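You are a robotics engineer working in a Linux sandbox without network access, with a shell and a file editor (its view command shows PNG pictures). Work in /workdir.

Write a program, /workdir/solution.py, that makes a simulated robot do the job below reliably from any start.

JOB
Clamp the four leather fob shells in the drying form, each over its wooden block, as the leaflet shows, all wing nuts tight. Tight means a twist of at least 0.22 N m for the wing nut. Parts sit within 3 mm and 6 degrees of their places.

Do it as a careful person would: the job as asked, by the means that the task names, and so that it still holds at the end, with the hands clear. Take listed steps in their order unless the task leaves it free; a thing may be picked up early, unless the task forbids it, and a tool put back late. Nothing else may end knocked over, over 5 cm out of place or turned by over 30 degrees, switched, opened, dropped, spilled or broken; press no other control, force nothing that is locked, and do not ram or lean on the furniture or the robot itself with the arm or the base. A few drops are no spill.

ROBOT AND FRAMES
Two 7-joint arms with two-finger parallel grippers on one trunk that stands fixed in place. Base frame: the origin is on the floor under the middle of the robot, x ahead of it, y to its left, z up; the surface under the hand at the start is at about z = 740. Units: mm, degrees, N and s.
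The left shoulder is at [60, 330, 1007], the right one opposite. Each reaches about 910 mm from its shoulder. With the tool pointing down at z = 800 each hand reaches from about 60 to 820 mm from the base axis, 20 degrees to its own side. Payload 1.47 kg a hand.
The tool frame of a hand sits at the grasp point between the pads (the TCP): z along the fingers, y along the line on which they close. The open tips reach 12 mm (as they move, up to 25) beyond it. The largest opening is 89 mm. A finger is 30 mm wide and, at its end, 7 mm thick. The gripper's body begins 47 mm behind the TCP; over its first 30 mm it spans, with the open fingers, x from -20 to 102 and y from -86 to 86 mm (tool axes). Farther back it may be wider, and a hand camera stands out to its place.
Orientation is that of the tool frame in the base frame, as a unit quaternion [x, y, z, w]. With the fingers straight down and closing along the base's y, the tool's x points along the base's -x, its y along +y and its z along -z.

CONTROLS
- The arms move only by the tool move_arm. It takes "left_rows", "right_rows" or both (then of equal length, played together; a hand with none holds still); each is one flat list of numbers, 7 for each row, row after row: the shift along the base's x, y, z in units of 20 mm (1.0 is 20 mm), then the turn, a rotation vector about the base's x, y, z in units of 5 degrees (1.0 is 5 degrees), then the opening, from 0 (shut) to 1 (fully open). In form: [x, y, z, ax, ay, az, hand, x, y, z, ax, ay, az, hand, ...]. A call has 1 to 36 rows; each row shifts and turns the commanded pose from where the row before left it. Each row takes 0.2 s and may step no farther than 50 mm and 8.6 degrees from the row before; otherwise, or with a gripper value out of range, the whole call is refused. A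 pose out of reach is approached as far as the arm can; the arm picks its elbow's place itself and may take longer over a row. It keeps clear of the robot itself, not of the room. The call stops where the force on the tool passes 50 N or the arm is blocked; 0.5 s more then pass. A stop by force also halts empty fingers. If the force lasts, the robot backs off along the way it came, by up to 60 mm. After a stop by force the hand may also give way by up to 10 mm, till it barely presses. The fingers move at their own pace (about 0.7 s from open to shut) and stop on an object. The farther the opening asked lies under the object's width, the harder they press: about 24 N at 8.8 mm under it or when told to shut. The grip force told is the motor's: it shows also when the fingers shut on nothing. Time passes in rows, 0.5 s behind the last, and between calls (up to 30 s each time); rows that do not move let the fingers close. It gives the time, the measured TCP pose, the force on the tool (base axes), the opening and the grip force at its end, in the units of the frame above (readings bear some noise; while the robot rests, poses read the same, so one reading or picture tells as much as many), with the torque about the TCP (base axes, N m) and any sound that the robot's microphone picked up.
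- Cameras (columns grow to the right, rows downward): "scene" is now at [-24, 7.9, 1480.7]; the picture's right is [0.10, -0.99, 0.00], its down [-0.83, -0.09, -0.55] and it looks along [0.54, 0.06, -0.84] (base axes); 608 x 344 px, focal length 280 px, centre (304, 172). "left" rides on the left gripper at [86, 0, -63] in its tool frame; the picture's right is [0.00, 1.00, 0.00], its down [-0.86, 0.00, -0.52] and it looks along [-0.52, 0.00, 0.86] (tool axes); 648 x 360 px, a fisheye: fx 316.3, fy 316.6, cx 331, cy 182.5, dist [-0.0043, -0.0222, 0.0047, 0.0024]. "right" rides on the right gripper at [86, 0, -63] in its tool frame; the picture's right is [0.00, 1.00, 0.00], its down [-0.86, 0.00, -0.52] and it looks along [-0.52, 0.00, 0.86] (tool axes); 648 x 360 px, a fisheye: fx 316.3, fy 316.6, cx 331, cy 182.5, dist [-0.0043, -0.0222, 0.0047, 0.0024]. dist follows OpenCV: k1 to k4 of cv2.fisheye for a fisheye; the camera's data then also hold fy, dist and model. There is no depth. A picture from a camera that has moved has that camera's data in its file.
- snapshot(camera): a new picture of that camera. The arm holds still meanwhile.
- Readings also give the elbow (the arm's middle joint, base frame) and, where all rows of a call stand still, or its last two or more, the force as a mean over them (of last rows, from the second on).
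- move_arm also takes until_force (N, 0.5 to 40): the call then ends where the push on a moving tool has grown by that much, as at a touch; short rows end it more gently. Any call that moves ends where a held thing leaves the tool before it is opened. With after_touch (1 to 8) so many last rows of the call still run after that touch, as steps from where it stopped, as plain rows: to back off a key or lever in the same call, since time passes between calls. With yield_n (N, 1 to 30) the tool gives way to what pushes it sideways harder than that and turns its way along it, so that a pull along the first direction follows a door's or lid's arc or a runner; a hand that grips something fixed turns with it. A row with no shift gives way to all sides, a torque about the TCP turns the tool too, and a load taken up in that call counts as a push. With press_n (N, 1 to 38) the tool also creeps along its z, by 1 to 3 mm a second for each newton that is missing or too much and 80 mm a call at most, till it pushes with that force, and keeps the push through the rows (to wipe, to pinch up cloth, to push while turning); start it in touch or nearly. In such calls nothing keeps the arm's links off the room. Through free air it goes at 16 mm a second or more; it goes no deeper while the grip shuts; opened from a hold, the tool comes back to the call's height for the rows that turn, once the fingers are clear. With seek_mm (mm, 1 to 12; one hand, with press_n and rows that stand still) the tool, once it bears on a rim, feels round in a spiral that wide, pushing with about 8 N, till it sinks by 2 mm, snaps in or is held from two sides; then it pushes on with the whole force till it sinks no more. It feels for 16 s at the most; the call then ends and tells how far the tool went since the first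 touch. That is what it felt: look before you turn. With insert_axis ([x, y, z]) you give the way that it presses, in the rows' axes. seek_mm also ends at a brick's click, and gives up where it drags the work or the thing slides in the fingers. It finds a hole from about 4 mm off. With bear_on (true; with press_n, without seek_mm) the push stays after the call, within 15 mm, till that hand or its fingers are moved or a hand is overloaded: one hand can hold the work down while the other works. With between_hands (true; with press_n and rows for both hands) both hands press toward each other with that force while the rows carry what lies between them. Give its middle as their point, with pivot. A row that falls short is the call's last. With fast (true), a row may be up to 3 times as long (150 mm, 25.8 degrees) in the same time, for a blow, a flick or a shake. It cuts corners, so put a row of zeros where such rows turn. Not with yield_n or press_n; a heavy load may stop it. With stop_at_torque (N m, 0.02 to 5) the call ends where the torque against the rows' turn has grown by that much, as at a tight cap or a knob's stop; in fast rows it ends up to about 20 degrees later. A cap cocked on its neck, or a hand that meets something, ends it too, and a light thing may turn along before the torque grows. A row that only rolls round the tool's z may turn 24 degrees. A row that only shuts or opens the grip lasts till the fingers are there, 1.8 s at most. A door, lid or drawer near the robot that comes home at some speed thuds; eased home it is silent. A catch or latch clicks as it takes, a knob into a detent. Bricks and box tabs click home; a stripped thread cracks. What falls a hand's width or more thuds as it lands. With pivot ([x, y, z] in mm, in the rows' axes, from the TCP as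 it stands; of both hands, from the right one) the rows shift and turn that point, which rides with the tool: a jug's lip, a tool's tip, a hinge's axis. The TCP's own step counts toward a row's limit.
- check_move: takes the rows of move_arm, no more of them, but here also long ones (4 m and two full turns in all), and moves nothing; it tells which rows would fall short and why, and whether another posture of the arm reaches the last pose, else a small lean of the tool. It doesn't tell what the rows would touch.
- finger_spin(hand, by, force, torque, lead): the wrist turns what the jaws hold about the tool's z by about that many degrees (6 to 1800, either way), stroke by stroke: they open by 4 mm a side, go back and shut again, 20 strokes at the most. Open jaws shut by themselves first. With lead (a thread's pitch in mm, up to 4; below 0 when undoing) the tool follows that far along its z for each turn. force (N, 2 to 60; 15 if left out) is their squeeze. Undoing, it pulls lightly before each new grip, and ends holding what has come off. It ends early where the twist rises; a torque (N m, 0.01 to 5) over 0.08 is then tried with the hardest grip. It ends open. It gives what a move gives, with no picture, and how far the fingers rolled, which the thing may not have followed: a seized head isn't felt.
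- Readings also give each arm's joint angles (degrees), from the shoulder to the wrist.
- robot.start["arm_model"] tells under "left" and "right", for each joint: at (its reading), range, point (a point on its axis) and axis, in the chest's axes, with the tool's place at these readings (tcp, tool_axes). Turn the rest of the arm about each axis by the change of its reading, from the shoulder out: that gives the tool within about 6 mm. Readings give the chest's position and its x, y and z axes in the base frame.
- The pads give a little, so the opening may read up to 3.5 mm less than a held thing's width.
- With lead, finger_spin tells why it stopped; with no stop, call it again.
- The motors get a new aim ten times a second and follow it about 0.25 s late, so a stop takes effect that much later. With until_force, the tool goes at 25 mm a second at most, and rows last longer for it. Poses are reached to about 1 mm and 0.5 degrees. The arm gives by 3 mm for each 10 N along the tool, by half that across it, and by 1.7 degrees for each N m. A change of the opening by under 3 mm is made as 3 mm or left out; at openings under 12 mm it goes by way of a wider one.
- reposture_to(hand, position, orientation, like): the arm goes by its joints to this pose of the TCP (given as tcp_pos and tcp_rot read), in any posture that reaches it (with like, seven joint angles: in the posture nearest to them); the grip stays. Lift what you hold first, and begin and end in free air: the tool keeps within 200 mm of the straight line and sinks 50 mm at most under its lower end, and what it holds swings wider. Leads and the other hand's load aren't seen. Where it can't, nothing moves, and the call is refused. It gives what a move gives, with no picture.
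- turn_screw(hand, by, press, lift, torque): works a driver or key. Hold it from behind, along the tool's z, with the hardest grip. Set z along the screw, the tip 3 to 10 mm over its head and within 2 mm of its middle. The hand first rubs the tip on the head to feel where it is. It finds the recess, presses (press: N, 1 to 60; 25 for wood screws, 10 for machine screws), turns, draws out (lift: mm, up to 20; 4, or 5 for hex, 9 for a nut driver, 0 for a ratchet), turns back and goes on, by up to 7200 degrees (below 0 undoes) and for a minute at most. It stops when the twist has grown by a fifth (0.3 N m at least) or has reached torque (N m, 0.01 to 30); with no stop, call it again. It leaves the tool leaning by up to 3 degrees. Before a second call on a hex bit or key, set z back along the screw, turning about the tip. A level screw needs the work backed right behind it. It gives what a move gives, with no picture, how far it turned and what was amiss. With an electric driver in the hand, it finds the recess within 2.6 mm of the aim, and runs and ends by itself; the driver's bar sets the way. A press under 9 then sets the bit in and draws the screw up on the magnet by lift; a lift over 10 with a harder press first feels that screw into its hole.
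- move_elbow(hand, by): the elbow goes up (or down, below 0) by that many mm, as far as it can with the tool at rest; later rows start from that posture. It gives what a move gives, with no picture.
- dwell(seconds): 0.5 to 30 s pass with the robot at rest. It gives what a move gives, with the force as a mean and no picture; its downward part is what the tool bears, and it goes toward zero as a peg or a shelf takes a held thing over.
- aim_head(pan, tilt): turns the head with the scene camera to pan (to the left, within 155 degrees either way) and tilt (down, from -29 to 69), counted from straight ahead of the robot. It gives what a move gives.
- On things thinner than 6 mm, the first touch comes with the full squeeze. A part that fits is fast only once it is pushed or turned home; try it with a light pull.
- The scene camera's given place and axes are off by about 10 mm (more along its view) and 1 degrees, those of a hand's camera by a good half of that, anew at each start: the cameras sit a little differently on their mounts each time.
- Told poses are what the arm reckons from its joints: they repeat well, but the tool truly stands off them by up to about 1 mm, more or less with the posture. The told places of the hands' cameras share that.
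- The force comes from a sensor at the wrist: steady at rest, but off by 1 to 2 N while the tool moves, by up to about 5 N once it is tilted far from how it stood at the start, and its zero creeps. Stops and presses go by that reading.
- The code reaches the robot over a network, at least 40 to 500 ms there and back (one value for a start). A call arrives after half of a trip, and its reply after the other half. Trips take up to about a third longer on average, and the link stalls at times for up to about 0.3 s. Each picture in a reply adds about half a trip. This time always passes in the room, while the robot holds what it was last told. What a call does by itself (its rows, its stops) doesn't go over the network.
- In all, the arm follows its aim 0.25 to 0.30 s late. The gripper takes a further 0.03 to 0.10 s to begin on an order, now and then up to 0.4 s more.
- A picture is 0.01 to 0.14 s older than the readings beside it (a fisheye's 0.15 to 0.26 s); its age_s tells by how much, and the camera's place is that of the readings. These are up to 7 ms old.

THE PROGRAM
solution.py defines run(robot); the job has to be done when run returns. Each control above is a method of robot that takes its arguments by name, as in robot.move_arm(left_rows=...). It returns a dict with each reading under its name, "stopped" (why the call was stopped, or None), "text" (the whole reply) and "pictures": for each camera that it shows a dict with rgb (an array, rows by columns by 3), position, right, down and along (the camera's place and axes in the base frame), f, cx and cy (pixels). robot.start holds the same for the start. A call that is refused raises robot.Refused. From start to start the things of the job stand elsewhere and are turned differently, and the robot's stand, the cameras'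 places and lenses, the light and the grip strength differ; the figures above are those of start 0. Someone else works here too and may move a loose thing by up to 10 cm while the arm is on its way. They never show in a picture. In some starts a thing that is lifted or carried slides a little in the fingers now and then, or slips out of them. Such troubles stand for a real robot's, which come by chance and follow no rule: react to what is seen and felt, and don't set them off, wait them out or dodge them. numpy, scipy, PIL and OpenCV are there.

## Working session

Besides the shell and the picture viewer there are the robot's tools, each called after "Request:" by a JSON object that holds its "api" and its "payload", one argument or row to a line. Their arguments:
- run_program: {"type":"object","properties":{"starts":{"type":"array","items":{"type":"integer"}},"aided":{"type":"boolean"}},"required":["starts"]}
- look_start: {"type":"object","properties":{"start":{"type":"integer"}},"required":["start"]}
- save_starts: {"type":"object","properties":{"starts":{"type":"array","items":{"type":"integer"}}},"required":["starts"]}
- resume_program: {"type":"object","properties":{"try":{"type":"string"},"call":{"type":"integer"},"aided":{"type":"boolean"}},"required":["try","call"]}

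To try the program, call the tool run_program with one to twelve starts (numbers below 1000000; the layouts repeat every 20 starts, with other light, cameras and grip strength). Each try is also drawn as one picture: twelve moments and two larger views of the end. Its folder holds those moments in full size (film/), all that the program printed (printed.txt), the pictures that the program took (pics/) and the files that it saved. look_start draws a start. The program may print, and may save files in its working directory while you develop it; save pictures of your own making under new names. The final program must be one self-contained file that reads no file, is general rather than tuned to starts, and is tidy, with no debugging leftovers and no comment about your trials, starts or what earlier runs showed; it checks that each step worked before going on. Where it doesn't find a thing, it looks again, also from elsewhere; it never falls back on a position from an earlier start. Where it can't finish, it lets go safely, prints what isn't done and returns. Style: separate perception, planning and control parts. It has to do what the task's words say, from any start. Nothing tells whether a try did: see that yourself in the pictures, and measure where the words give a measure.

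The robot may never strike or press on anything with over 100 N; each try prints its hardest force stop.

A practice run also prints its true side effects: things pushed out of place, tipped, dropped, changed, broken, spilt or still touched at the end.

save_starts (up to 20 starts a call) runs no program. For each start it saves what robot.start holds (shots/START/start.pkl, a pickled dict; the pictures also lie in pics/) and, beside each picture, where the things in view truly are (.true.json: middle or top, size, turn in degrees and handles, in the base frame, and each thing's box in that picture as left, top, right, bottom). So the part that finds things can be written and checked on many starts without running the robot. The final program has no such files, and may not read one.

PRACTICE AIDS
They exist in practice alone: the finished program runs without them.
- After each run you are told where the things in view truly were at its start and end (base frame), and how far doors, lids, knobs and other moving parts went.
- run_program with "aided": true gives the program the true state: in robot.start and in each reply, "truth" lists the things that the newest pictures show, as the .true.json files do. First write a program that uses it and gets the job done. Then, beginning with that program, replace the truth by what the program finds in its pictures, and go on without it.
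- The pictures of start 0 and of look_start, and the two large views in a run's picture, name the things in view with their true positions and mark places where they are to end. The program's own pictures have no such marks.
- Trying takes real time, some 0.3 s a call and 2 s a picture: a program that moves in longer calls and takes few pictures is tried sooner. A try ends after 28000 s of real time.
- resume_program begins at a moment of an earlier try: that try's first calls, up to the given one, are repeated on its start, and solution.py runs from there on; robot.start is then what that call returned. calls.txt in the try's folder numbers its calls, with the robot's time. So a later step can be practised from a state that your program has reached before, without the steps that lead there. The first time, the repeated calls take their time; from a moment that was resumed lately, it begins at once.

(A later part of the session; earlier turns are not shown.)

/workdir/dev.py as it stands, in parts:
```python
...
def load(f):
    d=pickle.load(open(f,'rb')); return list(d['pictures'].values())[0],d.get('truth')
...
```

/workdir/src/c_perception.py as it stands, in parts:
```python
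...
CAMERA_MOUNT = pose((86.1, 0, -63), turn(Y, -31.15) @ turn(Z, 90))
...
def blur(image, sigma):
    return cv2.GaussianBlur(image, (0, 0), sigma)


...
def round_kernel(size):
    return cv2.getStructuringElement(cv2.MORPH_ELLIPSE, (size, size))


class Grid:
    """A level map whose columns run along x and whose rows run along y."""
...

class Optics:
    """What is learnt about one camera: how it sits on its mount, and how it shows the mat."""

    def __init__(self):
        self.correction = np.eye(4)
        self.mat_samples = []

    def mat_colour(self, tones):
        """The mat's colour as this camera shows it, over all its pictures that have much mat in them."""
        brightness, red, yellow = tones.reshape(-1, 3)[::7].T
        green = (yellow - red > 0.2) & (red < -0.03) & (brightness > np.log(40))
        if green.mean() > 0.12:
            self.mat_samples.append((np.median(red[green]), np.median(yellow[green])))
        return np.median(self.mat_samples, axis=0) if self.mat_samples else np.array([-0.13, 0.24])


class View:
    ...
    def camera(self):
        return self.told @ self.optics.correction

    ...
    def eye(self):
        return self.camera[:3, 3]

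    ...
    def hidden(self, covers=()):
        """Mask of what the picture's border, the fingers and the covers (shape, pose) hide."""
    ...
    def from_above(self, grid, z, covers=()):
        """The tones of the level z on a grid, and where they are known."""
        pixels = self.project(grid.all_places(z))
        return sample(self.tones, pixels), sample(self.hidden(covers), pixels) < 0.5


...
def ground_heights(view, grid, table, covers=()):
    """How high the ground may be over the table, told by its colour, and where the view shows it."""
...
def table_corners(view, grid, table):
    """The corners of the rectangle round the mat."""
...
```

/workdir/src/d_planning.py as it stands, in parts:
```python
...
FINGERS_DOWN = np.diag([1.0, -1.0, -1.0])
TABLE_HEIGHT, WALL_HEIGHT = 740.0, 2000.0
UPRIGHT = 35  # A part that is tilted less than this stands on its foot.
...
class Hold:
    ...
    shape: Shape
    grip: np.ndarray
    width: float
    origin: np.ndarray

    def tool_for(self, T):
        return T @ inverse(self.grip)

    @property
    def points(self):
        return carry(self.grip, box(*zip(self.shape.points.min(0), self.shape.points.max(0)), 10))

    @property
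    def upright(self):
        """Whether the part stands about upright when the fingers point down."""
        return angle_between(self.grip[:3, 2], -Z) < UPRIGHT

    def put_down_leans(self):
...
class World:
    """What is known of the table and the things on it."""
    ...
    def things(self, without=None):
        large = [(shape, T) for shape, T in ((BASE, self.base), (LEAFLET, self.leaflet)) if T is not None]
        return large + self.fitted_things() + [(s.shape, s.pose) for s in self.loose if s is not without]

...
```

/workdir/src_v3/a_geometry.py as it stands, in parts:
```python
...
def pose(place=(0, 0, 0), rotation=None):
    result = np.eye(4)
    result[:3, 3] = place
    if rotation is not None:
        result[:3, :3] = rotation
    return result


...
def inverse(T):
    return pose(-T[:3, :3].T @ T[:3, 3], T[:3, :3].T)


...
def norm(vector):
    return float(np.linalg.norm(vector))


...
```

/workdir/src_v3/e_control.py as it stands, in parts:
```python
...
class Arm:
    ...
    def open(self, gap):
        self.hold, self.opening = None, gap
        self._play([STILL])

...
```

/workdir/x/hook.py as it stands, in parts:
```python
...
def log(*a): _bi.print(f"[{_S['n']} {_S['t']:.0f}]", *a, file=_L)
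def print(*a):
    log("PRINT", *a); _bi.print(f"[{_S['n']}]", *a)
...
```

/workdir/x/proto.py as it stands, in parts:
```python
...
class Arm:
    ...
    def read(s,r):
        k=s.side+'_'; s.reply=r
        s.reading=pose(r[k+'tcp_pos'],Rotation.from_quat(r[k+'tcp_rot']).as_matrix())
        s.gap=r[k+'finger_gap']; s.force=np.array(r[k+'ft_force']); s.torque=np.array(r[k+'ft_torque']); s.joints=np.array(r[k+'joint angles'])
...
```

```bash
cd /workdir; python3 - <<'E'
import re
s=open('src/c_perception.py').read()
old=s[s.index('class Optics:'):s.index('    @property\n    def camera')]
new='''TABLE_HEIGHT = 740.0
WORK_AREA = Grid((330, -450), (800, 450), 5.0)


class Optics:
    """What is learnt about one camera: how it sits on its mount, and how it shows the mat."""

    def __init__(self):
        self.correction = np.eye(4)
        self.mat_samples = []

    def learn_mat(self, tones):
        """Take a sample of the mat's colour from tones of the work area, where it is the least red of large things."""
        colours = tones[tones[:, 0] > np.log(30), 1:]
        if len(colours) > 1000:
            colour = np.median(colours[colours[:, 0] <= np.quantile(colours[:, 0], 0.15)], axis=0)
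            for _ in range(3):
                colour = np.median(colours[np.linalg.norm(colours - colour, axis=1) < 0.08], axis=0)
            self.mat_samples.append(colour)

    @property
    def mat_colour(self):
        return np.median(self.mat_samples or [(-0.13, 0.24)], axis=0)


class View:
    """One picture with its camera. The gap of the fingers is given for a hand's camera."""

    def __init__(self, picture, optics, gap=None):
        axes = np.column_stack([picture["right"], picture["down"], picture["along"]])
        self.told = pose(picture["position"], Rotation.from_matrix(axes).as_matrix())
        self.tool = self.told @ inverse(CAMERA_MOUNT)
        self.optics, self.gap = optics, gap
        self.focal = np.array([picture["f"], picture.get("fy", picture["f"])])
        self.centre = np.array([picture["cx"], picture["cy"]])
        self.fisheye = picture["dist"] if picture.get("model") == "fisheye" else None
        self.rgb = blur(picture["rgb"].astype(np.float32), 0.7)
        self.rgb *= max(95 / (self.rgb.mean() + 1), 1)
        self.size = np.array(self.rgb.shape[1::-1])
        logs = np.log(blur(self.rgb, 0.7) + 4)
        self.tones = np.dstack([logs[..., 1], logs[..., 0] - logs[..., 1], logs[..., 1] - logs[..., 2]])
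        if len(optics.mat_samples) < 7:
            tones, known = self.from_above(WORK_AREA, TABLE_HEIGHT)
            optics.learn_mat(tones[known])
        self.tones[..., 1:] -= optics.mat_colour

'''
s=s.replace(old,new); open('src/c_perception.py','w').write(s)
s=open('src/d_planning.py').read()
s=s.replace('TABLE_HEIGHT, WALL_HEIGHT = 740.0, 2000.0','WALL_HEIGHT = 2000.0'); open('src/d_planning.py','w').write(s)
E
cat > t51.py <<'E'
from lib import *
rows=[]
for s in sorted(map(int,os.listdir('shots')),key=lambda s:(s%20,s)):
    st=pickle.load(open(f'shots/{s}/start.pkl','rb'))
    out=[]; w=World()
    for cam in ('scene','left','right'):
        p=st['pictures'][cam]; o=Optics()
        v=View(p,o,None if cam=='scene' else 88.8)
        h,k=ground_heights(v,WORK_AREA,740)
        g=p['rgb'].astype(np.float32).mean(2); m=(np.linalg.norm(v.tones[...,1:],axis=2)<.06)&(v.hidden()<.5); m=cv2.erode(m.astype(np.uint8),round_kernel(9))>0
        noise=np.std((g-blur(g,2))[m])/g[m].mean()
        l=np.log(g+4); e1=np.hypot(*np.gradient(l)); e2=np.hypot(*np.gradient(blur(l,1.5))); mm=(e2>np.quantile(e2,.98))
        out.append(f"{o.mat_colour[0]:5.2f} {o.mat_colour[1]:.2f} mat{(h[k]==0).mean():.2f} bd{(h[k]==7).mean():.2f} L{g.mean():3.0f} n{100*noise:.1f} s{np.sqrt((e1[mm]**2).mean()/(e2[mm]**2).mean()):.2f}")
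        if cam=='scene':
            c=table_corners(v,w.grid,740); c=c[np.lexsort((c[:,0],np.sign(c[:,1])))]
    print(s,' | '.join(out),c.round().astype(int).ravel())
E
python3 t51.py
```

```text
0 -0.10 0.28 mat0.39 bd0.24 L112 n2.9 s1.96 | -0.10 0.29 mat0.45 bd0.24 L 93 n1.9 s1.71 | -0.10 0.28 mat0.45 bd0.26 L 96 n2.9 s1.70 [ 224 -665 1007 -668  228  629 1011  626]
1000 -0.13 0.26 mat0.40 bd0.26 L130 n1.6 s1.96 | -0.09 0.31 mat0.44 bd0.26 L116 n2.4 s1.70 | -0.20 0.21 mat0.51 bd0.18 L111 n1.5 s1.76 [ 230 -680 1008 -686  241  620 1018  614]
1020 -0.11 0.24 mat0.36 bd0.26 L115 n3.0 s2.10 | -0.15 0.23 mat0.44 bd0.27 L 91 n1.3 s1.63 | -0.17 0.23 mat0.44 bd0.26 L 80 n2.4 s1.83 [ 234 -704 1038 -704  234  616 1038  616]
1040 -0.19 0.15 mat0.40 bd0.24 L110 n1.6 s2.03 | -0.18 0.17 mat0.43 bd0.29 L103 n2.8 s1.82 | -0.12 0.20 mat0.44 bd0.25 L 95 n1.0 s1.49 [ 225 -665 1017 -665  225  640 1017  640]
1 -0.08 0.27 mat0.37 bd0.21 L120 n1.3 s2.00 | -0.12 0.24 mat0.40 bd0.16 L110 n1.5 s1.70 | -0.14 0.25 mat0.39 bd0.20 L 88 n1.5 s1.83 [ 171 -725  993 -741  197  608 1019  592]
141 -0.14 0.21 mat0.33 bd0.19 L 90 n2.1 s1.91 | -0.15 0.21 mat0.38 bd0.19 L125 n1.5 s1.64 | -0.15 0.20 mat0.38 bd0.21 L104 n1.6 s1.48 [ 180 -704  975 -704  180  592  975  592]
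1001 -0.11 0.23 mat0.37 bd0.18 L101 n1.6 s1.94 | -0.15 0.18 mat0.39 bd0.16 L 87 n1.2 s1.67 | -0.10 0.23 mat0.39 bd0.19 L 84 n2.4 s1.82 [ 193 -711  960 -694  164  558  931  575]
1021 -0.17 0.18 mat0.39 bd0.20 L115 n1.6 s3.03 | -0.16 0.18 mat0.39 bd0.17 L117 n1.1 s1.70 | -0.19 0.14 mat0.41 bd0.18 L 86 n1.5 s1.89 [ 192 -731  990 -721  177  578  974  587]
1041 -0.12 0.26 mat0.39 bd0.21 L116 n2.0 s2.82 | -0.15 0.25 mat0.40 bd0.16 L 81 n3.4 s1.77 | -0.13 0.25 mat0.38 bd0.20 L113 n1.0 s1.47 [ 204 -743 1017 -743  204  580 1017  580]
2 -0.12 0.28 mat0.40 bd0.18 L107 n1.7 s1.95 | -0.17 0.25 mat0.42 bd0.15 L 88 n1.4 s1.66 | -0.13 0.26 mat0.49 bd0.13 L 82 n2.0 s1.89 [ 176 -559  962 -574  201  735  987  720]
142 -0.14 0.27 mat0.40 bd0.17 L108 n2.0 s1.92 | -0.14 0.26 mat0.44 bd0.19 L 92 n1.9 s1.71 | -0.13 0.26 mat0.49 bd0.14 L 87 n2.4 s1.72 [ 191 -564  944 -547  162  700  916  717]
1002 -0.14 0.20 mat0.41 bd0.18 L118 n2.3 s1.94 | -0.09 0.25 mat0.44 bd0.19 L110 n2.2 s1.54 | -0.15 0.22 mat0.46 bd0.19 L107 n2.2 s1.68 [ 192 -579  976 -573  182  699  966  705]
1022 -0.11 0.25 mat0.45 bd0.18 L141 n1.5 s1.98 | -0.10 0.23 mat0.45 bd0.18 L135 n1.2 s1.52 | -0.03 0.30 mat0.48 bd0.15 L124 n1.1 s1.46 [ 175 -557  968 -564  187  777  980  770]
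1042 -0.09 0.23 mat0.45 bd0.17 L144 n1.4 s2.24 | -0.12 0.21 mat0.33 bd0.08 L133 n1.2 s1.67 | -0.13 0.22 mat0.48 bd0.16 L110 n2.0 s1.84 [ 180 -560  936 -560  180  700  936  700]
3 -0.12 0.21 mat0.47 bd0.28 L122 n1.4 s2.08 | -0.16 0.22 mat0.47 bd0.26 L110 n2.0 s1.63 | -0.14 0.22 mat0.50 bd0.26 L113 n1.1 s1.70 [ 315 -608 1138 -589  283  727 1106  747]
143 -0.22 0.19 mat0.43 bd0.26 L119 n1.9 s2.70 | -0.15 0.23 mat0.47 bd0.29 L110 n2.2 s1.75 | -0.16 0.23 mat0.48 bd0.27 L 98 n1.7 s1.71 [ 290 -566 1107 -570  297  755 1114  751]
1003 -0.12 0.22 mat0.40 bd0.26 L133 n1.5 s2.95 | -0.12 0.25 mat0.47 bd0.26 L114 n1.4 s1.54 | -0.17 0.19 mat0.49 bd0.28 L100 n1.2 s1.78 [ 281 -575 1048 -571  274  709 1041  713]
1023 -0.21 0.15 mat0.48 bd0.27 L125 n2.5 s3.06 | -0.17 0.18 mat0.48 bd0.26 L 84 n1.8 s1.68 | -0.17 0.16 mat0.49 bd0.25 L 99 n2.4 s1.52 [ 296 -571 1078 -565  287  710 1069  716]
1043 -0.12 0.25 mat0.48 bd0.27 L111 n2.9 s2.02 | -0.10 0.28 mat0.46 bd0.28 L105 n2.3 s1.82 | -0.06 0.32 mat0.48 bd0.27 L 72 n2.0 s1.68 [ 316 -571 1107 -555  291  742 1082  757]
4 -0.16 0.21 mat0.50 bd0.23 L134 n1.2 s2.02 | -0.14 0.25 mat0.55 bd0.24 L109 n1.4 s1.92 | -0.20 0.19 mat0.56 bd0.23 L112 n1.7 s1.83 [ 318 -541 1117 -535  309  781 1108  786]
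144 -0.10 0.27 mat0.49 bd0.25 L134 n2.8 s2.17 | -0.12 0.25 mat0.53 bd0.25 L128 n1.8 s1.55 | -0.11 0.28 mat0.55 bd0.24 L100 n2.7 s1.79 [ 342 -536 1137 -536  342  763 1137  763]
1004 -0.13 0.27 mat0.49 bd0.21 L140 n1.5 s2.33 | -0.09 0.29 mat0.52 bd0.26 L118 n1.4 s1.61 | -0.18 0.24 mat0.55 bd0.25 L115 n0.9 s1.52 [ 309 -503 1071 -503  309  772 1071  772]
1024 -0.17 0.21 mat0.53 bd0.26 L135 n1.1 s2.07 | -0.15 0.24 mat0.56 bd0.23 L117 n1.2 s1.75 | -0.14 0.22 mat0.55 bd0.22 L115 n2.0 s1.76 [ 345 -544 1150 -539  338  774 1142  778]
1044 -0.19 0.17 mat0.50 bd0.24 L133 n2.0 s2.53 | -0.14 0.20 mat0.55 bd0.24 L110 n0.9 s1.66 | -0.15 0.21 mat0.57 bd0.24 L 92 n1.5 s2.01 [ 335 -510 1141 -521  353  803 1159  792]
5 -0.17 0.24 mat0.35 bd0.32 L120 n1.8 s2.98 | -0.12 0.27 mat0.38 bd0.33 L101 n1.3 s1.51 | -0.12 0.27 mat0.39 bd0.32 L101 n1.4 s1.70 [ 360 -659 1111 -657  355  619 1107  622]
145 -0.12 0.26 mat0.34 bd0.37 L135 n1.9 s2.29 | -0.09 0.27 mat0.36 bd0.32 L125 n0.9 s1.69 | -0.09 0.26 mat0.35 bd0.35 L121 n1.3 s1.70 [ 378 -713 1167 -713  378  601 1167  601]
1005 -0.14 0.21 mat0.33 bd0.37 L130 n2.3 s2.00 | -0.16 0.18 mat0.37 bd0.31 L129 n1.8 s1.65 | -0.17 0.18 mat0.43 bd0.30 L103 n1.4 s1.63 [ 390 -671 1165 -668  385  616 1160  619]
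1025 -0.09 0.26 mat0.34 bd0.34 L115 n2.0 s2.16 | -0.13 0.24 mat0.39 bd0.32 L 99 n1.1 s1.64 | -0.12 0.24 mat0.41 bd0.31 L 95 n1.2 s1.73 [ 390 -670 1177 -667  384  619 1171  623]
1045 -0.20 0.13 mat0.33 bd0.34 L132 n2.1 s2.25 | -0.16 0.17 mat0.36 bd0.33 L120 n0.8 s1.50 | -0.20 0.15 mat0.37 bd0.32 L 99 n2.6 s1.95 [ 371 -710 1158 -716  382  596 1168  590]
6 -0.13 0.21 mat0.48 bd0.23 L103 n3.0 s2.10 | -0.15 0.20 mat0.48 bd0.24 L 97 n2.3 s1.47 | -0.08 0.24 mat0.52 bd0.20 L 88 n1.5 s1.79 [ 254 -563 1058 -553  237  765 1041  775]
146 -0.12 0.27 mat0.44 bd0.25 L121 n2.5 s1.97 | -0.13 0.26 mat0.49 bd0.23 L 96 n2.9 s1.84 | -0.11 0.26 mat0.51 bd0.21 L 85 n1.6 s1.74 [ 244 -606 1066 -599  232  738 1054  746]
1006 -0.14 0.24 mat0.45 bd0.24 L108 n2.7 s2.85 | -0.14 0.23 mat0.48 bd0.20 L100 n1.9 s1.55 | -0.15 0.24 mat0.51 bd0.22 L 91 n2.2 s1.60 [ 241 -608 1060 -601  229  730 1048  737]
1026 -0.11 0.23 mat0.46 bd0.20 L132 n1.5 s2.26 | -0.13 0.26 mat0.51 bd0.23 L130 n1.9 s1.95 | -0.11 0.24 mat0.52 bd0.21 L107 n1.7 s1.66 [ 222 -551 1005 -551  222  754 1005  754]
1046 -0.22 0.16 mat0.47 bd0.25 L117 n1.6 s2.52 | -0.21 0.19 mat0.49 bd0.24 L 95 n1.3 s1.78 | -0.23 0.17 mat0.51 bd0.21 L 94 n1.2 s1.47 [ 249 -608 1062 -608  249  712 1062  712]
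7 -0.14 0.21 mat0.36 bd0.26 L153 n1.5 s2.43 | -0.12 0.23 mat0.41 bd0.25 L119 n2.1 s1.74 | -0.15 0.21 mat0.45 bd0.25 L108 n1.9 s1.71 [ 279 -579 1053 -574  271  709 1045  714]
147 -0.18 0.21 mat0.37 bd0.25 L115 n2.1 s2.11 | -0.14 0.22 mat0.40 bd0.28 L115 n1.6 s1.72 | -0.09 0.25 mat0.44 bd0.26 L105 n2.0 s1.73 [ 288 -548 1044 -548  288  715 1044  715]
1007 -0.10 0.21 mat0.41 bd0.27 L121 n2.8 s2.16 | -0.13 0.22 mat0.41 bd0.27 L100 n1.9 s1.53 | -0.12 0.19 mat0.44 bd0.26 L 91 n1.2 s1.47 [ 294 -588 1090 -580  281  729 1077  737]
1027 -0.17 0.23 mat0.42 bd0.27 L126 n1.5 s3.30 | -0.08 0.26 mat0.43 bd0.28 L120 n0.9 s1.63 | -0.15 0.22 mat0.43 bd0.27 L112 n1.2 s1.75 [ 301 -590 1109 -581  286  722 1094  732]
1047 -0.13 0.20 mat0.43 bd0.27 L121 n2.9 s2.13 | -0.13 0.19 mat0.44 bd0.27 L 99 n1.3 s2.11 | -0.15 0.17 mat0.45 bd0.26 L 97 n1.8 s1.83 [ 282 -574 1085 -582  295  743 1098  735]
8 -0.13 0.23 mat0.43 bd0.26 L120 n1.7 s1.98 | -0.18 0.17 mat0.52 bd0.18 L 98 n1.5 s1.71 | -0.17 0.18 mat0.49 bd0.28 L 97 n1.3 s1.72 [ 281 -595 1080 -575  247  748 1047  768]
148 -0.15 0.25 mat0.46 bd0.27 L117 n1.2 s2.01 | -0.14 0.25 mat0.47 bd0.28 L 89 n2.4 s1.69 | -0.18 0.22 mat0.51 bd0.25 L 98 n2.5 s1.70 [ 282 -581 1095 -581  282  763 1095  763]
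1008 -0.17 0.23 mat0.47 bd0.28 L116 n3.0 s2.52 | -0.17 0.23 mat0.48 bd0.26 L 94 n1.6 s1.78 | -0.11 0.27 mat0.49 bd0.25 L102 n1.2 s1.66 [ 281 -595 1064 -605  296  695 1080  685]
1028 -0.16 0.20 mat0.43 bd0.27 L137 n1.9 s2.64 | -0.17 0.20 mat0.48 bd0.27 L130 n1.2 s1.73 | -0.12 0.22 mat0.49 bd0.27 L121 n1.6 s1.71 [ 285 -595 1083 -593  282  699 1080  702]
1048 -0.11 0.24 mat0.39 bd0.26 L127 n1.2 s2.19 | -0.12 0.22 mat0.47 bd0.28 L123 n2.1 s1.84 | -0.12 0.22 mat0.49 bd0.28 L108 n2.0 s1.72 [ 250 -580 1019 -595  275  707 1044  692]
9 -0.07 0.27 mat0.46 bd0.24 L124 n2.3 s3.34 | -0.12 0.26 mat0.48 bd0.23 L107 n1.1 s1.78 | -0.11 0.26 mat0.50 bd0.20 L 96 n2.3 s1.71 [ 243 -589 1044 -586  238  722 1040  725]
149 -0.14 0.22 mat0.42 bd0.24 L123 n1.5 s1.97 | -0.18 0.21 mat0.45 bd0.19 L118 n2.0 s1.57 | -0.17 0.22 mat0.47 bd0.24 L104 n2.5 s1.50 [ 264 -583 1056 -559  225  705 1017  728]
1009 -0.10 0.25 mat0.43 bd0.24 L122 n1.3 s2.08 | -0.13 0.24 mat0.46 bd0.21 L108 n1.0 s1.67 | -0.13 0.20 mat0.49 bd0.22 L113 n1.6 s1.93 [ 242 -576 1036 -573  237  735 1031  738]
1029 -0.12 0.23 mat0.44 bd0.26 L111 n1.4 s2.41 | -0.15 0.23 mat0.44 bd0.21 L100 n1.3 s1.48 | -0.12 0.23 mat0.48 bd0.22 L 97 n2.0 s1.70 [ 242 -584 1071 -594  258  755 1087  745]
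1049 -0.17 0.19 mat0.41 bd0.22 L114 n3.0 s2.10 | -0.17 0.20 mat0.46 bd0.24 L 98 n1.8 s1.70 | -0.14 0.22 mat0.47 bd0.23 L 93 n2.7 s1.71 [ 226 -572  996 -570  223  721  993  723]
10 -0.19 0.21 mat0.38 bd0.29 L117 n1.5 s1.99 | -0.12 0.28 mat0.42 bd0.29 L 98 n1.2 s1.76 | -0.05 0.28 mat0.44 bd0.26 L 86 n2.8 s1.89 [ 288 -659 1092 -659  288  646 1092  646]
150 -0.13 0.24 mat0.35 bd0.27 L129 n1.5 s2.47 | -0.14 0.24 mat0.42 bd0.29 L120 n1.4 s1.84 | -0.17 0.20 mat0.48 bd0.22 L101 n2.6 s1.96 [ 256 -665 1051 -668  261  653 1056  650]
1010 -0.08 0.27 mat0.37 bd0.29 L121 n1.3 s2.04 | -0.14 0.26 mat0.42 bd0.30 L121 n1.4 s1.67 | -0.14 0.24 mat0.42 bd0.29 L 92 n1.7 s1.72 [ 307 -683 1090 -671  287  612 1070  624]
1030 -0.06 0.28 mat0.38 bd0.28 L128 n1.2 s1.95 | -0.17 0.19 mat0.43 bd0.29 L133 n1.3 s1.95 | -0.17 0.20 mat0.43 bd0.29 L106 n1.9 s1.72 [ 266 -665 1040 -675  282  631 1057  621]
1050 -0.10 0.28 mat0.37 bd0.29 L143 n1.5 s1.92 | -0.15 0.24 mat0.42 bd0.28 L117 n2.2 s1.72 | -0.20 0.23 mat0.43 bd0.29 L113 n1.8 s1.80 [ 279 -632 1081 -637  288  666 1089  661]
11 -0.12 0.24 mat0.44 bd0.20 L123 n1.8 s2.19 | -0.14 0.26 mat0.44 bd0.15 L 87 n1.3 s1.74 | -0.12 0.26 mat0.46 bd0.20 L 88 n1.6 s1.92 [ 197 -594 1008 -579  174  738  985  752]
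151 -0.18 0.18 mat0.43 bd0.19 L121 n1.9 s2.71 | -0.21 0.17 mat0.47 bd0.19 L127 n1.0 s1.78 | -0.21 0.14 mat0.47 bd0.16 L119 n1.0 s1.73 [ 185 -581  985 -579  181  732  981  735]
1011 -0.15 0.22 mat0.46 bd0.18 L118 n1.9 s2.51 | -0.15 0.21 mat0.47 bd0.20 L 95 n2.9 s1.76 | -0.18 0.19 mat0.46 bd0.18 L 91 n1.5 s1.79 [ 187 -571  955 -558  166  703  934  715]
1031 -0.16 0.22 mat0.42 bd0.18 L113 n1.7 s3.37 | -0.15 0.21 mat0.44 bd0.17 L116 n0.9 s1.55 | -0.13 0.23 mat0.45 bd0.20 L 95 n1.3 s1.79 [ 185 -568  975 -571  189  726  979  724]
1051 -0.14 0.27 mat0.42 bd0.18 L133 n2.7 s3.28 | -0.16 0.23 mat0.40 bd0.13 L116 n1.3 s1.66 | -0.16 0.28 mat0.46 bd0.15 L 74 n2.2 s1.68 [ 159 -608  934 -605  154  662  928  665]
12 -0.15 0.22 mat0.35 bd0.25 L 99 n1.4 s1.94 | -0.13 0.24 mat0.41 bd0.26 L 78 n1.5 s1.65 | -0.13 0.23 mat0.39 bd0.27 L 95 n1.6 s1.73 [ 234 -710 1008 -710  234  562 1008  562]
1012 -0.06 0.31 mat0.36 bd0.23 L169 n1.8 s2.84 | -0.14 0.27 mat0.43 bd0.21 L118 n2.0 s2.00 | -0.13 0.28 mat0.39 bd0.24 L105 n1.9 s1.84 [ 234 -683  993 -683  234  580  993  580]
1032 -0.13 0.24 mat0.38 bd0.27 L113 n2.6 s2.36 | -0.18 0.22 mat0.43 bd0.22 L 96 n1.9 s1.51 | -0.14 0.23 mat0.37 bd0.28 L 90 n2.4 s1.68 [ 243 -733 1058 -726  231  586 1046  594]
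1052 -0.14 0.27 mat0.33 bd0.25 L105 n1.3 s1.92 | -0.00 0.34 mat0.41 bd0.27 L100 n1.8 s1.65 | -0.16 0.31 mat0.38 bd0.27 L 46 n2.3 s1.94 [ 230 -713 1008 -717  237  560 1014  556]
13 -0.17 0.18 mat0.42 bd0.18 L119 n2.0 s2.28 | -0.14 0.18 mat0.19 bd0.21 L101 n1.2 s1.49 | -0.15 0.21 mat0.43 bd0.17 L 90 n3.3 s1.74 [ 165 -581  948 -581  165  727  948  727]
1013 -0.15 0.20 mat0.39 bd0.20 L136 n1.6 s1.94 | -0.14 0.22 mat0.42 bd0.19 L131 n1.2 s1.83 | -0.18 0.18 mat0.43 bd0.16 L116 n1.6 s1.85 [ 180 -611  993 -611  180  703  993  703]
1033 -0.20 0.18 mat0.43 bd0.19 L113 n2.1 s2.25 | -0.14 0.20 mat0.43 bd0.18 L131 n1.2 s1.50 | -0.15 0.18 mat0.42 bd0.15 L 98 n3.1 s1.58 [ 183 -587  984 -587  183  721  984  721]
1053 -0.12 0.25 mat0.43 bd0.20 L134 n1.6 s2.91 | -0.11 0.25 mat0.40 bd0.13 L108 n2.6 s1.84 | -0.02 0.30 mat0.45 bd0.16 L112 n1.5 s1.84 [ 213 -570 1015 -562  199  735 1002  744]
14 -0.06 0.26 mat0.49 bd0.29 L117 n1.6 s1.95 | -0.12 0.23 mat0.44 bd0.27 L107 n1.3 s1.80 | -0.17 0.18 mat0.53 bd0.25 L104 n1.9 s1.77 [ 339 -548 1173 -560  358  808 1192  797]
154 -0.16 0.24 mat0.44 bd0.30 L117 n2.2 s2.04 | -0.20 0.22 mat0.50 bd0.27 L 96 n1.4 s1.95 | -0.18 0.23 mat0.54 bd0.23 L 76 n1.8 s1.84 [ 337 -573 1162 -582  352  765 1177  755]
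1014 -0.09 0.24 mat0.52 bd0.23 L112 n1.7 s2.15 | -0.11 0.22 mat0.41 bd0.19 L108 n0.9 s1.67 | -0.11 0.22 mat0.53 bd0.25 L 99 n1.8 s1.52 [ 327 -527 1107 -527  327  772 1107  772]
1034 -0.14 0.22 mat0.50 bd0.24 L124 n2.8 s2.57 | -0.12 0.25 mat0.53 bd0.25 L106 n0.9 s1.65 | -0.26 0.14 mat0.53 bd0.25 L100 n2.1 s1.87 [ 327 -551 1129 -541  310  773 1112  783]
1054 -0.10 0.25 mat0.48 bd0.29 L130 n3.0 s2.52 | -0.09 0.24 mat0.45 bd0.28 L 96 n2.0 s2.09 | -0.13 0.24 mat0.54 bd0.23 L 93 n2.7 s1.74 [ 358 -524 1174 -528  365  797 1181  793]
15 -0.10 0.29 mat0.33 bd0.27 L116 n1.6 s2.34 | -0.07 0.30 mat0.41 bd0.24 L105 n2.0 s1.79 | -0.17 0.22 mat0.40 bd0.27 L107 n1.1 s1.66 [ 240 -661 1032 -671  256  629 1048  619]
1015 -0.13 0.26 mat0.35 bd0.27 L124 n1.2 s2.03 | -0.10 0.29 mat0.41 bd0.24 L113 n2.2 s1.74 | -0.09 0.28 mat0.38 bd0.28 L104 n1.1 s1.72 [ 230 -677 1058 -685  243  666 1071  658]
1035 -0.17 0.23 mat0.38 bd0.26 L104 n2.0 s2.55 | -0.21 0.20 mat0.39 bd0.13 L 92 n1.5 s1.72 | -0.16 0.24 mat0.39 bd0.27 L 98 n2.6 s1.67 [ 232 -717 1057 -708  217  628 1042  637]
1055 -0.09 0.26 mat0.34 bd0.26 L122 n2.5 s1.92 | -0.09 0.26 mat0.41 bd0.25 L 87 n1.0 s1.44 | -0.05 0.29 mat0.39 bd0.28 L 87 n1.7 s1.77 [ 228 -680 1024 -676  220  643 1017  647]
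16 -0.14 0.22 mat0.43 bd0.24 L120 n1.2 s1.97 | -0.12 0.24 mat0.46 bd0.22 L111 n1.4 s1.69 | -0.15 0.23 mat0.49 bd0.20 L 87 n1.4 s1.76 [ 241 -603 1062 -606  245  738 1065  736]
1016 -0.11 0.23 mat0.43 bd0.22 L122 n2.0 s2.10 | -0.12 0.24 mat0.43 bd0.11 L 99 n2.5 s1.58 | -0.10 0.25 mat0.50 bd0.18 L 95 n1.7 s1.75 [ 244 -574 1042 -563  227  752 1025  762]
1036 -0.09 0.26 mat0.42 bd0.23 L110 n3.1 s2.42 | -0.12 0.20 mat0.47 bd0.22 L127 n1.4 s1.74 | -0.12 0.25 mat0.50 bd0.18 L113 n2.3 s1.74 [ 227 -593 1029 -601  240  733 1042  725]
1056 -0.11 0.21 mat0.40 bd0.20 L110 n2.9 s1.93 | -0.18 0.19 mat0.46 bd0.22 L 90 n2.5 s1.73 | -0.12 0.22 mat0.50 bd0.18 L 91 n2.0 s1.53 [ 231 -569  993 -555  207  739  969  753]
17 -0.11 0.23 mat0.49 bd0.21 L116 n1.5 s2.03 | -0.14 0.21 mat0.52 bd0.21 L 97 n1.2 s1.45 | -0.12 0.22 mat0.53 bd0.19 L 96 n1.8 s1.69 [ 228 -584 1011 -584  228  715 1011  715]
1017 -0.15 0.19 mat0.47 bd0.20 L125 n1.6 s2.35 | -0.24 0.17 mat0.52 bd0.14 L 87 n1.9 s1.59 |  0.01 0.29 mat0.54 bd0.19 L 95 n1.6 s1.70 [ 227 -560  999 -562  231  713 1003  710]
1037 -0.08 0.27 mat0.46 bd0.23 L116 n1.8 s2.44 | -0.07 0.29 mat0.49 bd0.22 L 96 n1.5 s1.65 | -0.07 0.31 mat0.54 bd0.19 L 95 n2.9 s1.70 [ 246 -587 1044 -587  246  721 1044  721]
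1057 -0.14 0.22 mat0.48 bd0.23 L122 n2.1 s2.11 | -0.18 0.20 mat0.51 bd0.22 L116 n1.0 s1.74 | -0.13 0.23 mat0.53 bd0.20 L120 n2.1 s1.97 [ 247 -594 1058 -587  236  738 1047  745]
18 -0.11 0.25 mat0.36 bd0.25 L125 n2.0 s2.21 | -0.12 0.26 mat0.45 bd0.26 L102 n1.2 s1.73 | -0.12 0.27 mat0.43 bd0.28 L 95 n2.6 s1.86 [ 225 -648 1012 -645  221  664 1007  667]
1018 -0.14 0.19 mat0.38 bd0.25 L116 n2.0 s2.58 | -0.13 0.24 mat0.44 bd0.25 L 97 n1.6 s1.76 | -0.17 0.19 mat0.44 bd0.26 L109 n1.2 s1.71 [ 226 -614 1003 -610  220  679  996  683]
1038 -0.11 0.24 mat0.38 bd0.24 L125 n1.2 s2.08 | -0.14 0.23 mat0.46 bd0.20 L108 n1.2 s1.80 | -0.13 0.25 mat0.43 bd0.26 L105 n1.7 s1.75 [ 234 -623  995 -613  217  673  978  683]
1058 -0.11 0.23 mat0.39 bd0.26 L135 n1.0 s1.94 | -0.17 0.22 mat0.46 bd0.19 L139 n2.0 s1.92 | -0.12 0.25 mat0.46 bd0.22 L106 n1.2 s1.57 [ 235 -642 1034 -628  211  688 1010  702]
19 -0.13 0.28 mat0.45 bd0.26 L111 n2.6 s1.93 | -0.12 0.27 mat0.49 bd0.26 L112 n1.8 s1.77 | -0.14 0.27 mat0.48 bd0.26 L105 n1.1 s1.62 [ 279 -587 1081 -580  267  743 1069  750]
1019 -0.09 0.27 mat0.39 bd0.27 L104 n1.6 s2.44 | -0.10 0.25 mat0.47 bd0.27 L 97 n1.9 s1.80 | -0.01 0.34 mat0.46 bd0.26 L 90 n2.1 s1.58 [ 285 -595 1077 -599  291  689 1083  685]
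1039 -0.11 0.25 mat0.47 bd0.26 L 99 n3.3 s2.17 | -0.12 0.25 mat0.46 bd0.19 L101 n1.4 s1.71 | -0.18 0.19 mat0.48 bd0.26 L 92 n1.4 s1.79 [ 285 -587 1107 -590  289  645 1111  642]
1059 -0.16 0.22 mat0.45 bd0.27 L159 n1.8 s2.00 | -0.15 0.24 mat0.45 bd0.22 L119 n1.8 s1.66 | -0.11 0.25 mat0.52 bd0.21 L113 n1.5 s1.73 [ 288 -590 1065 -590  288  703 1065  703]
```

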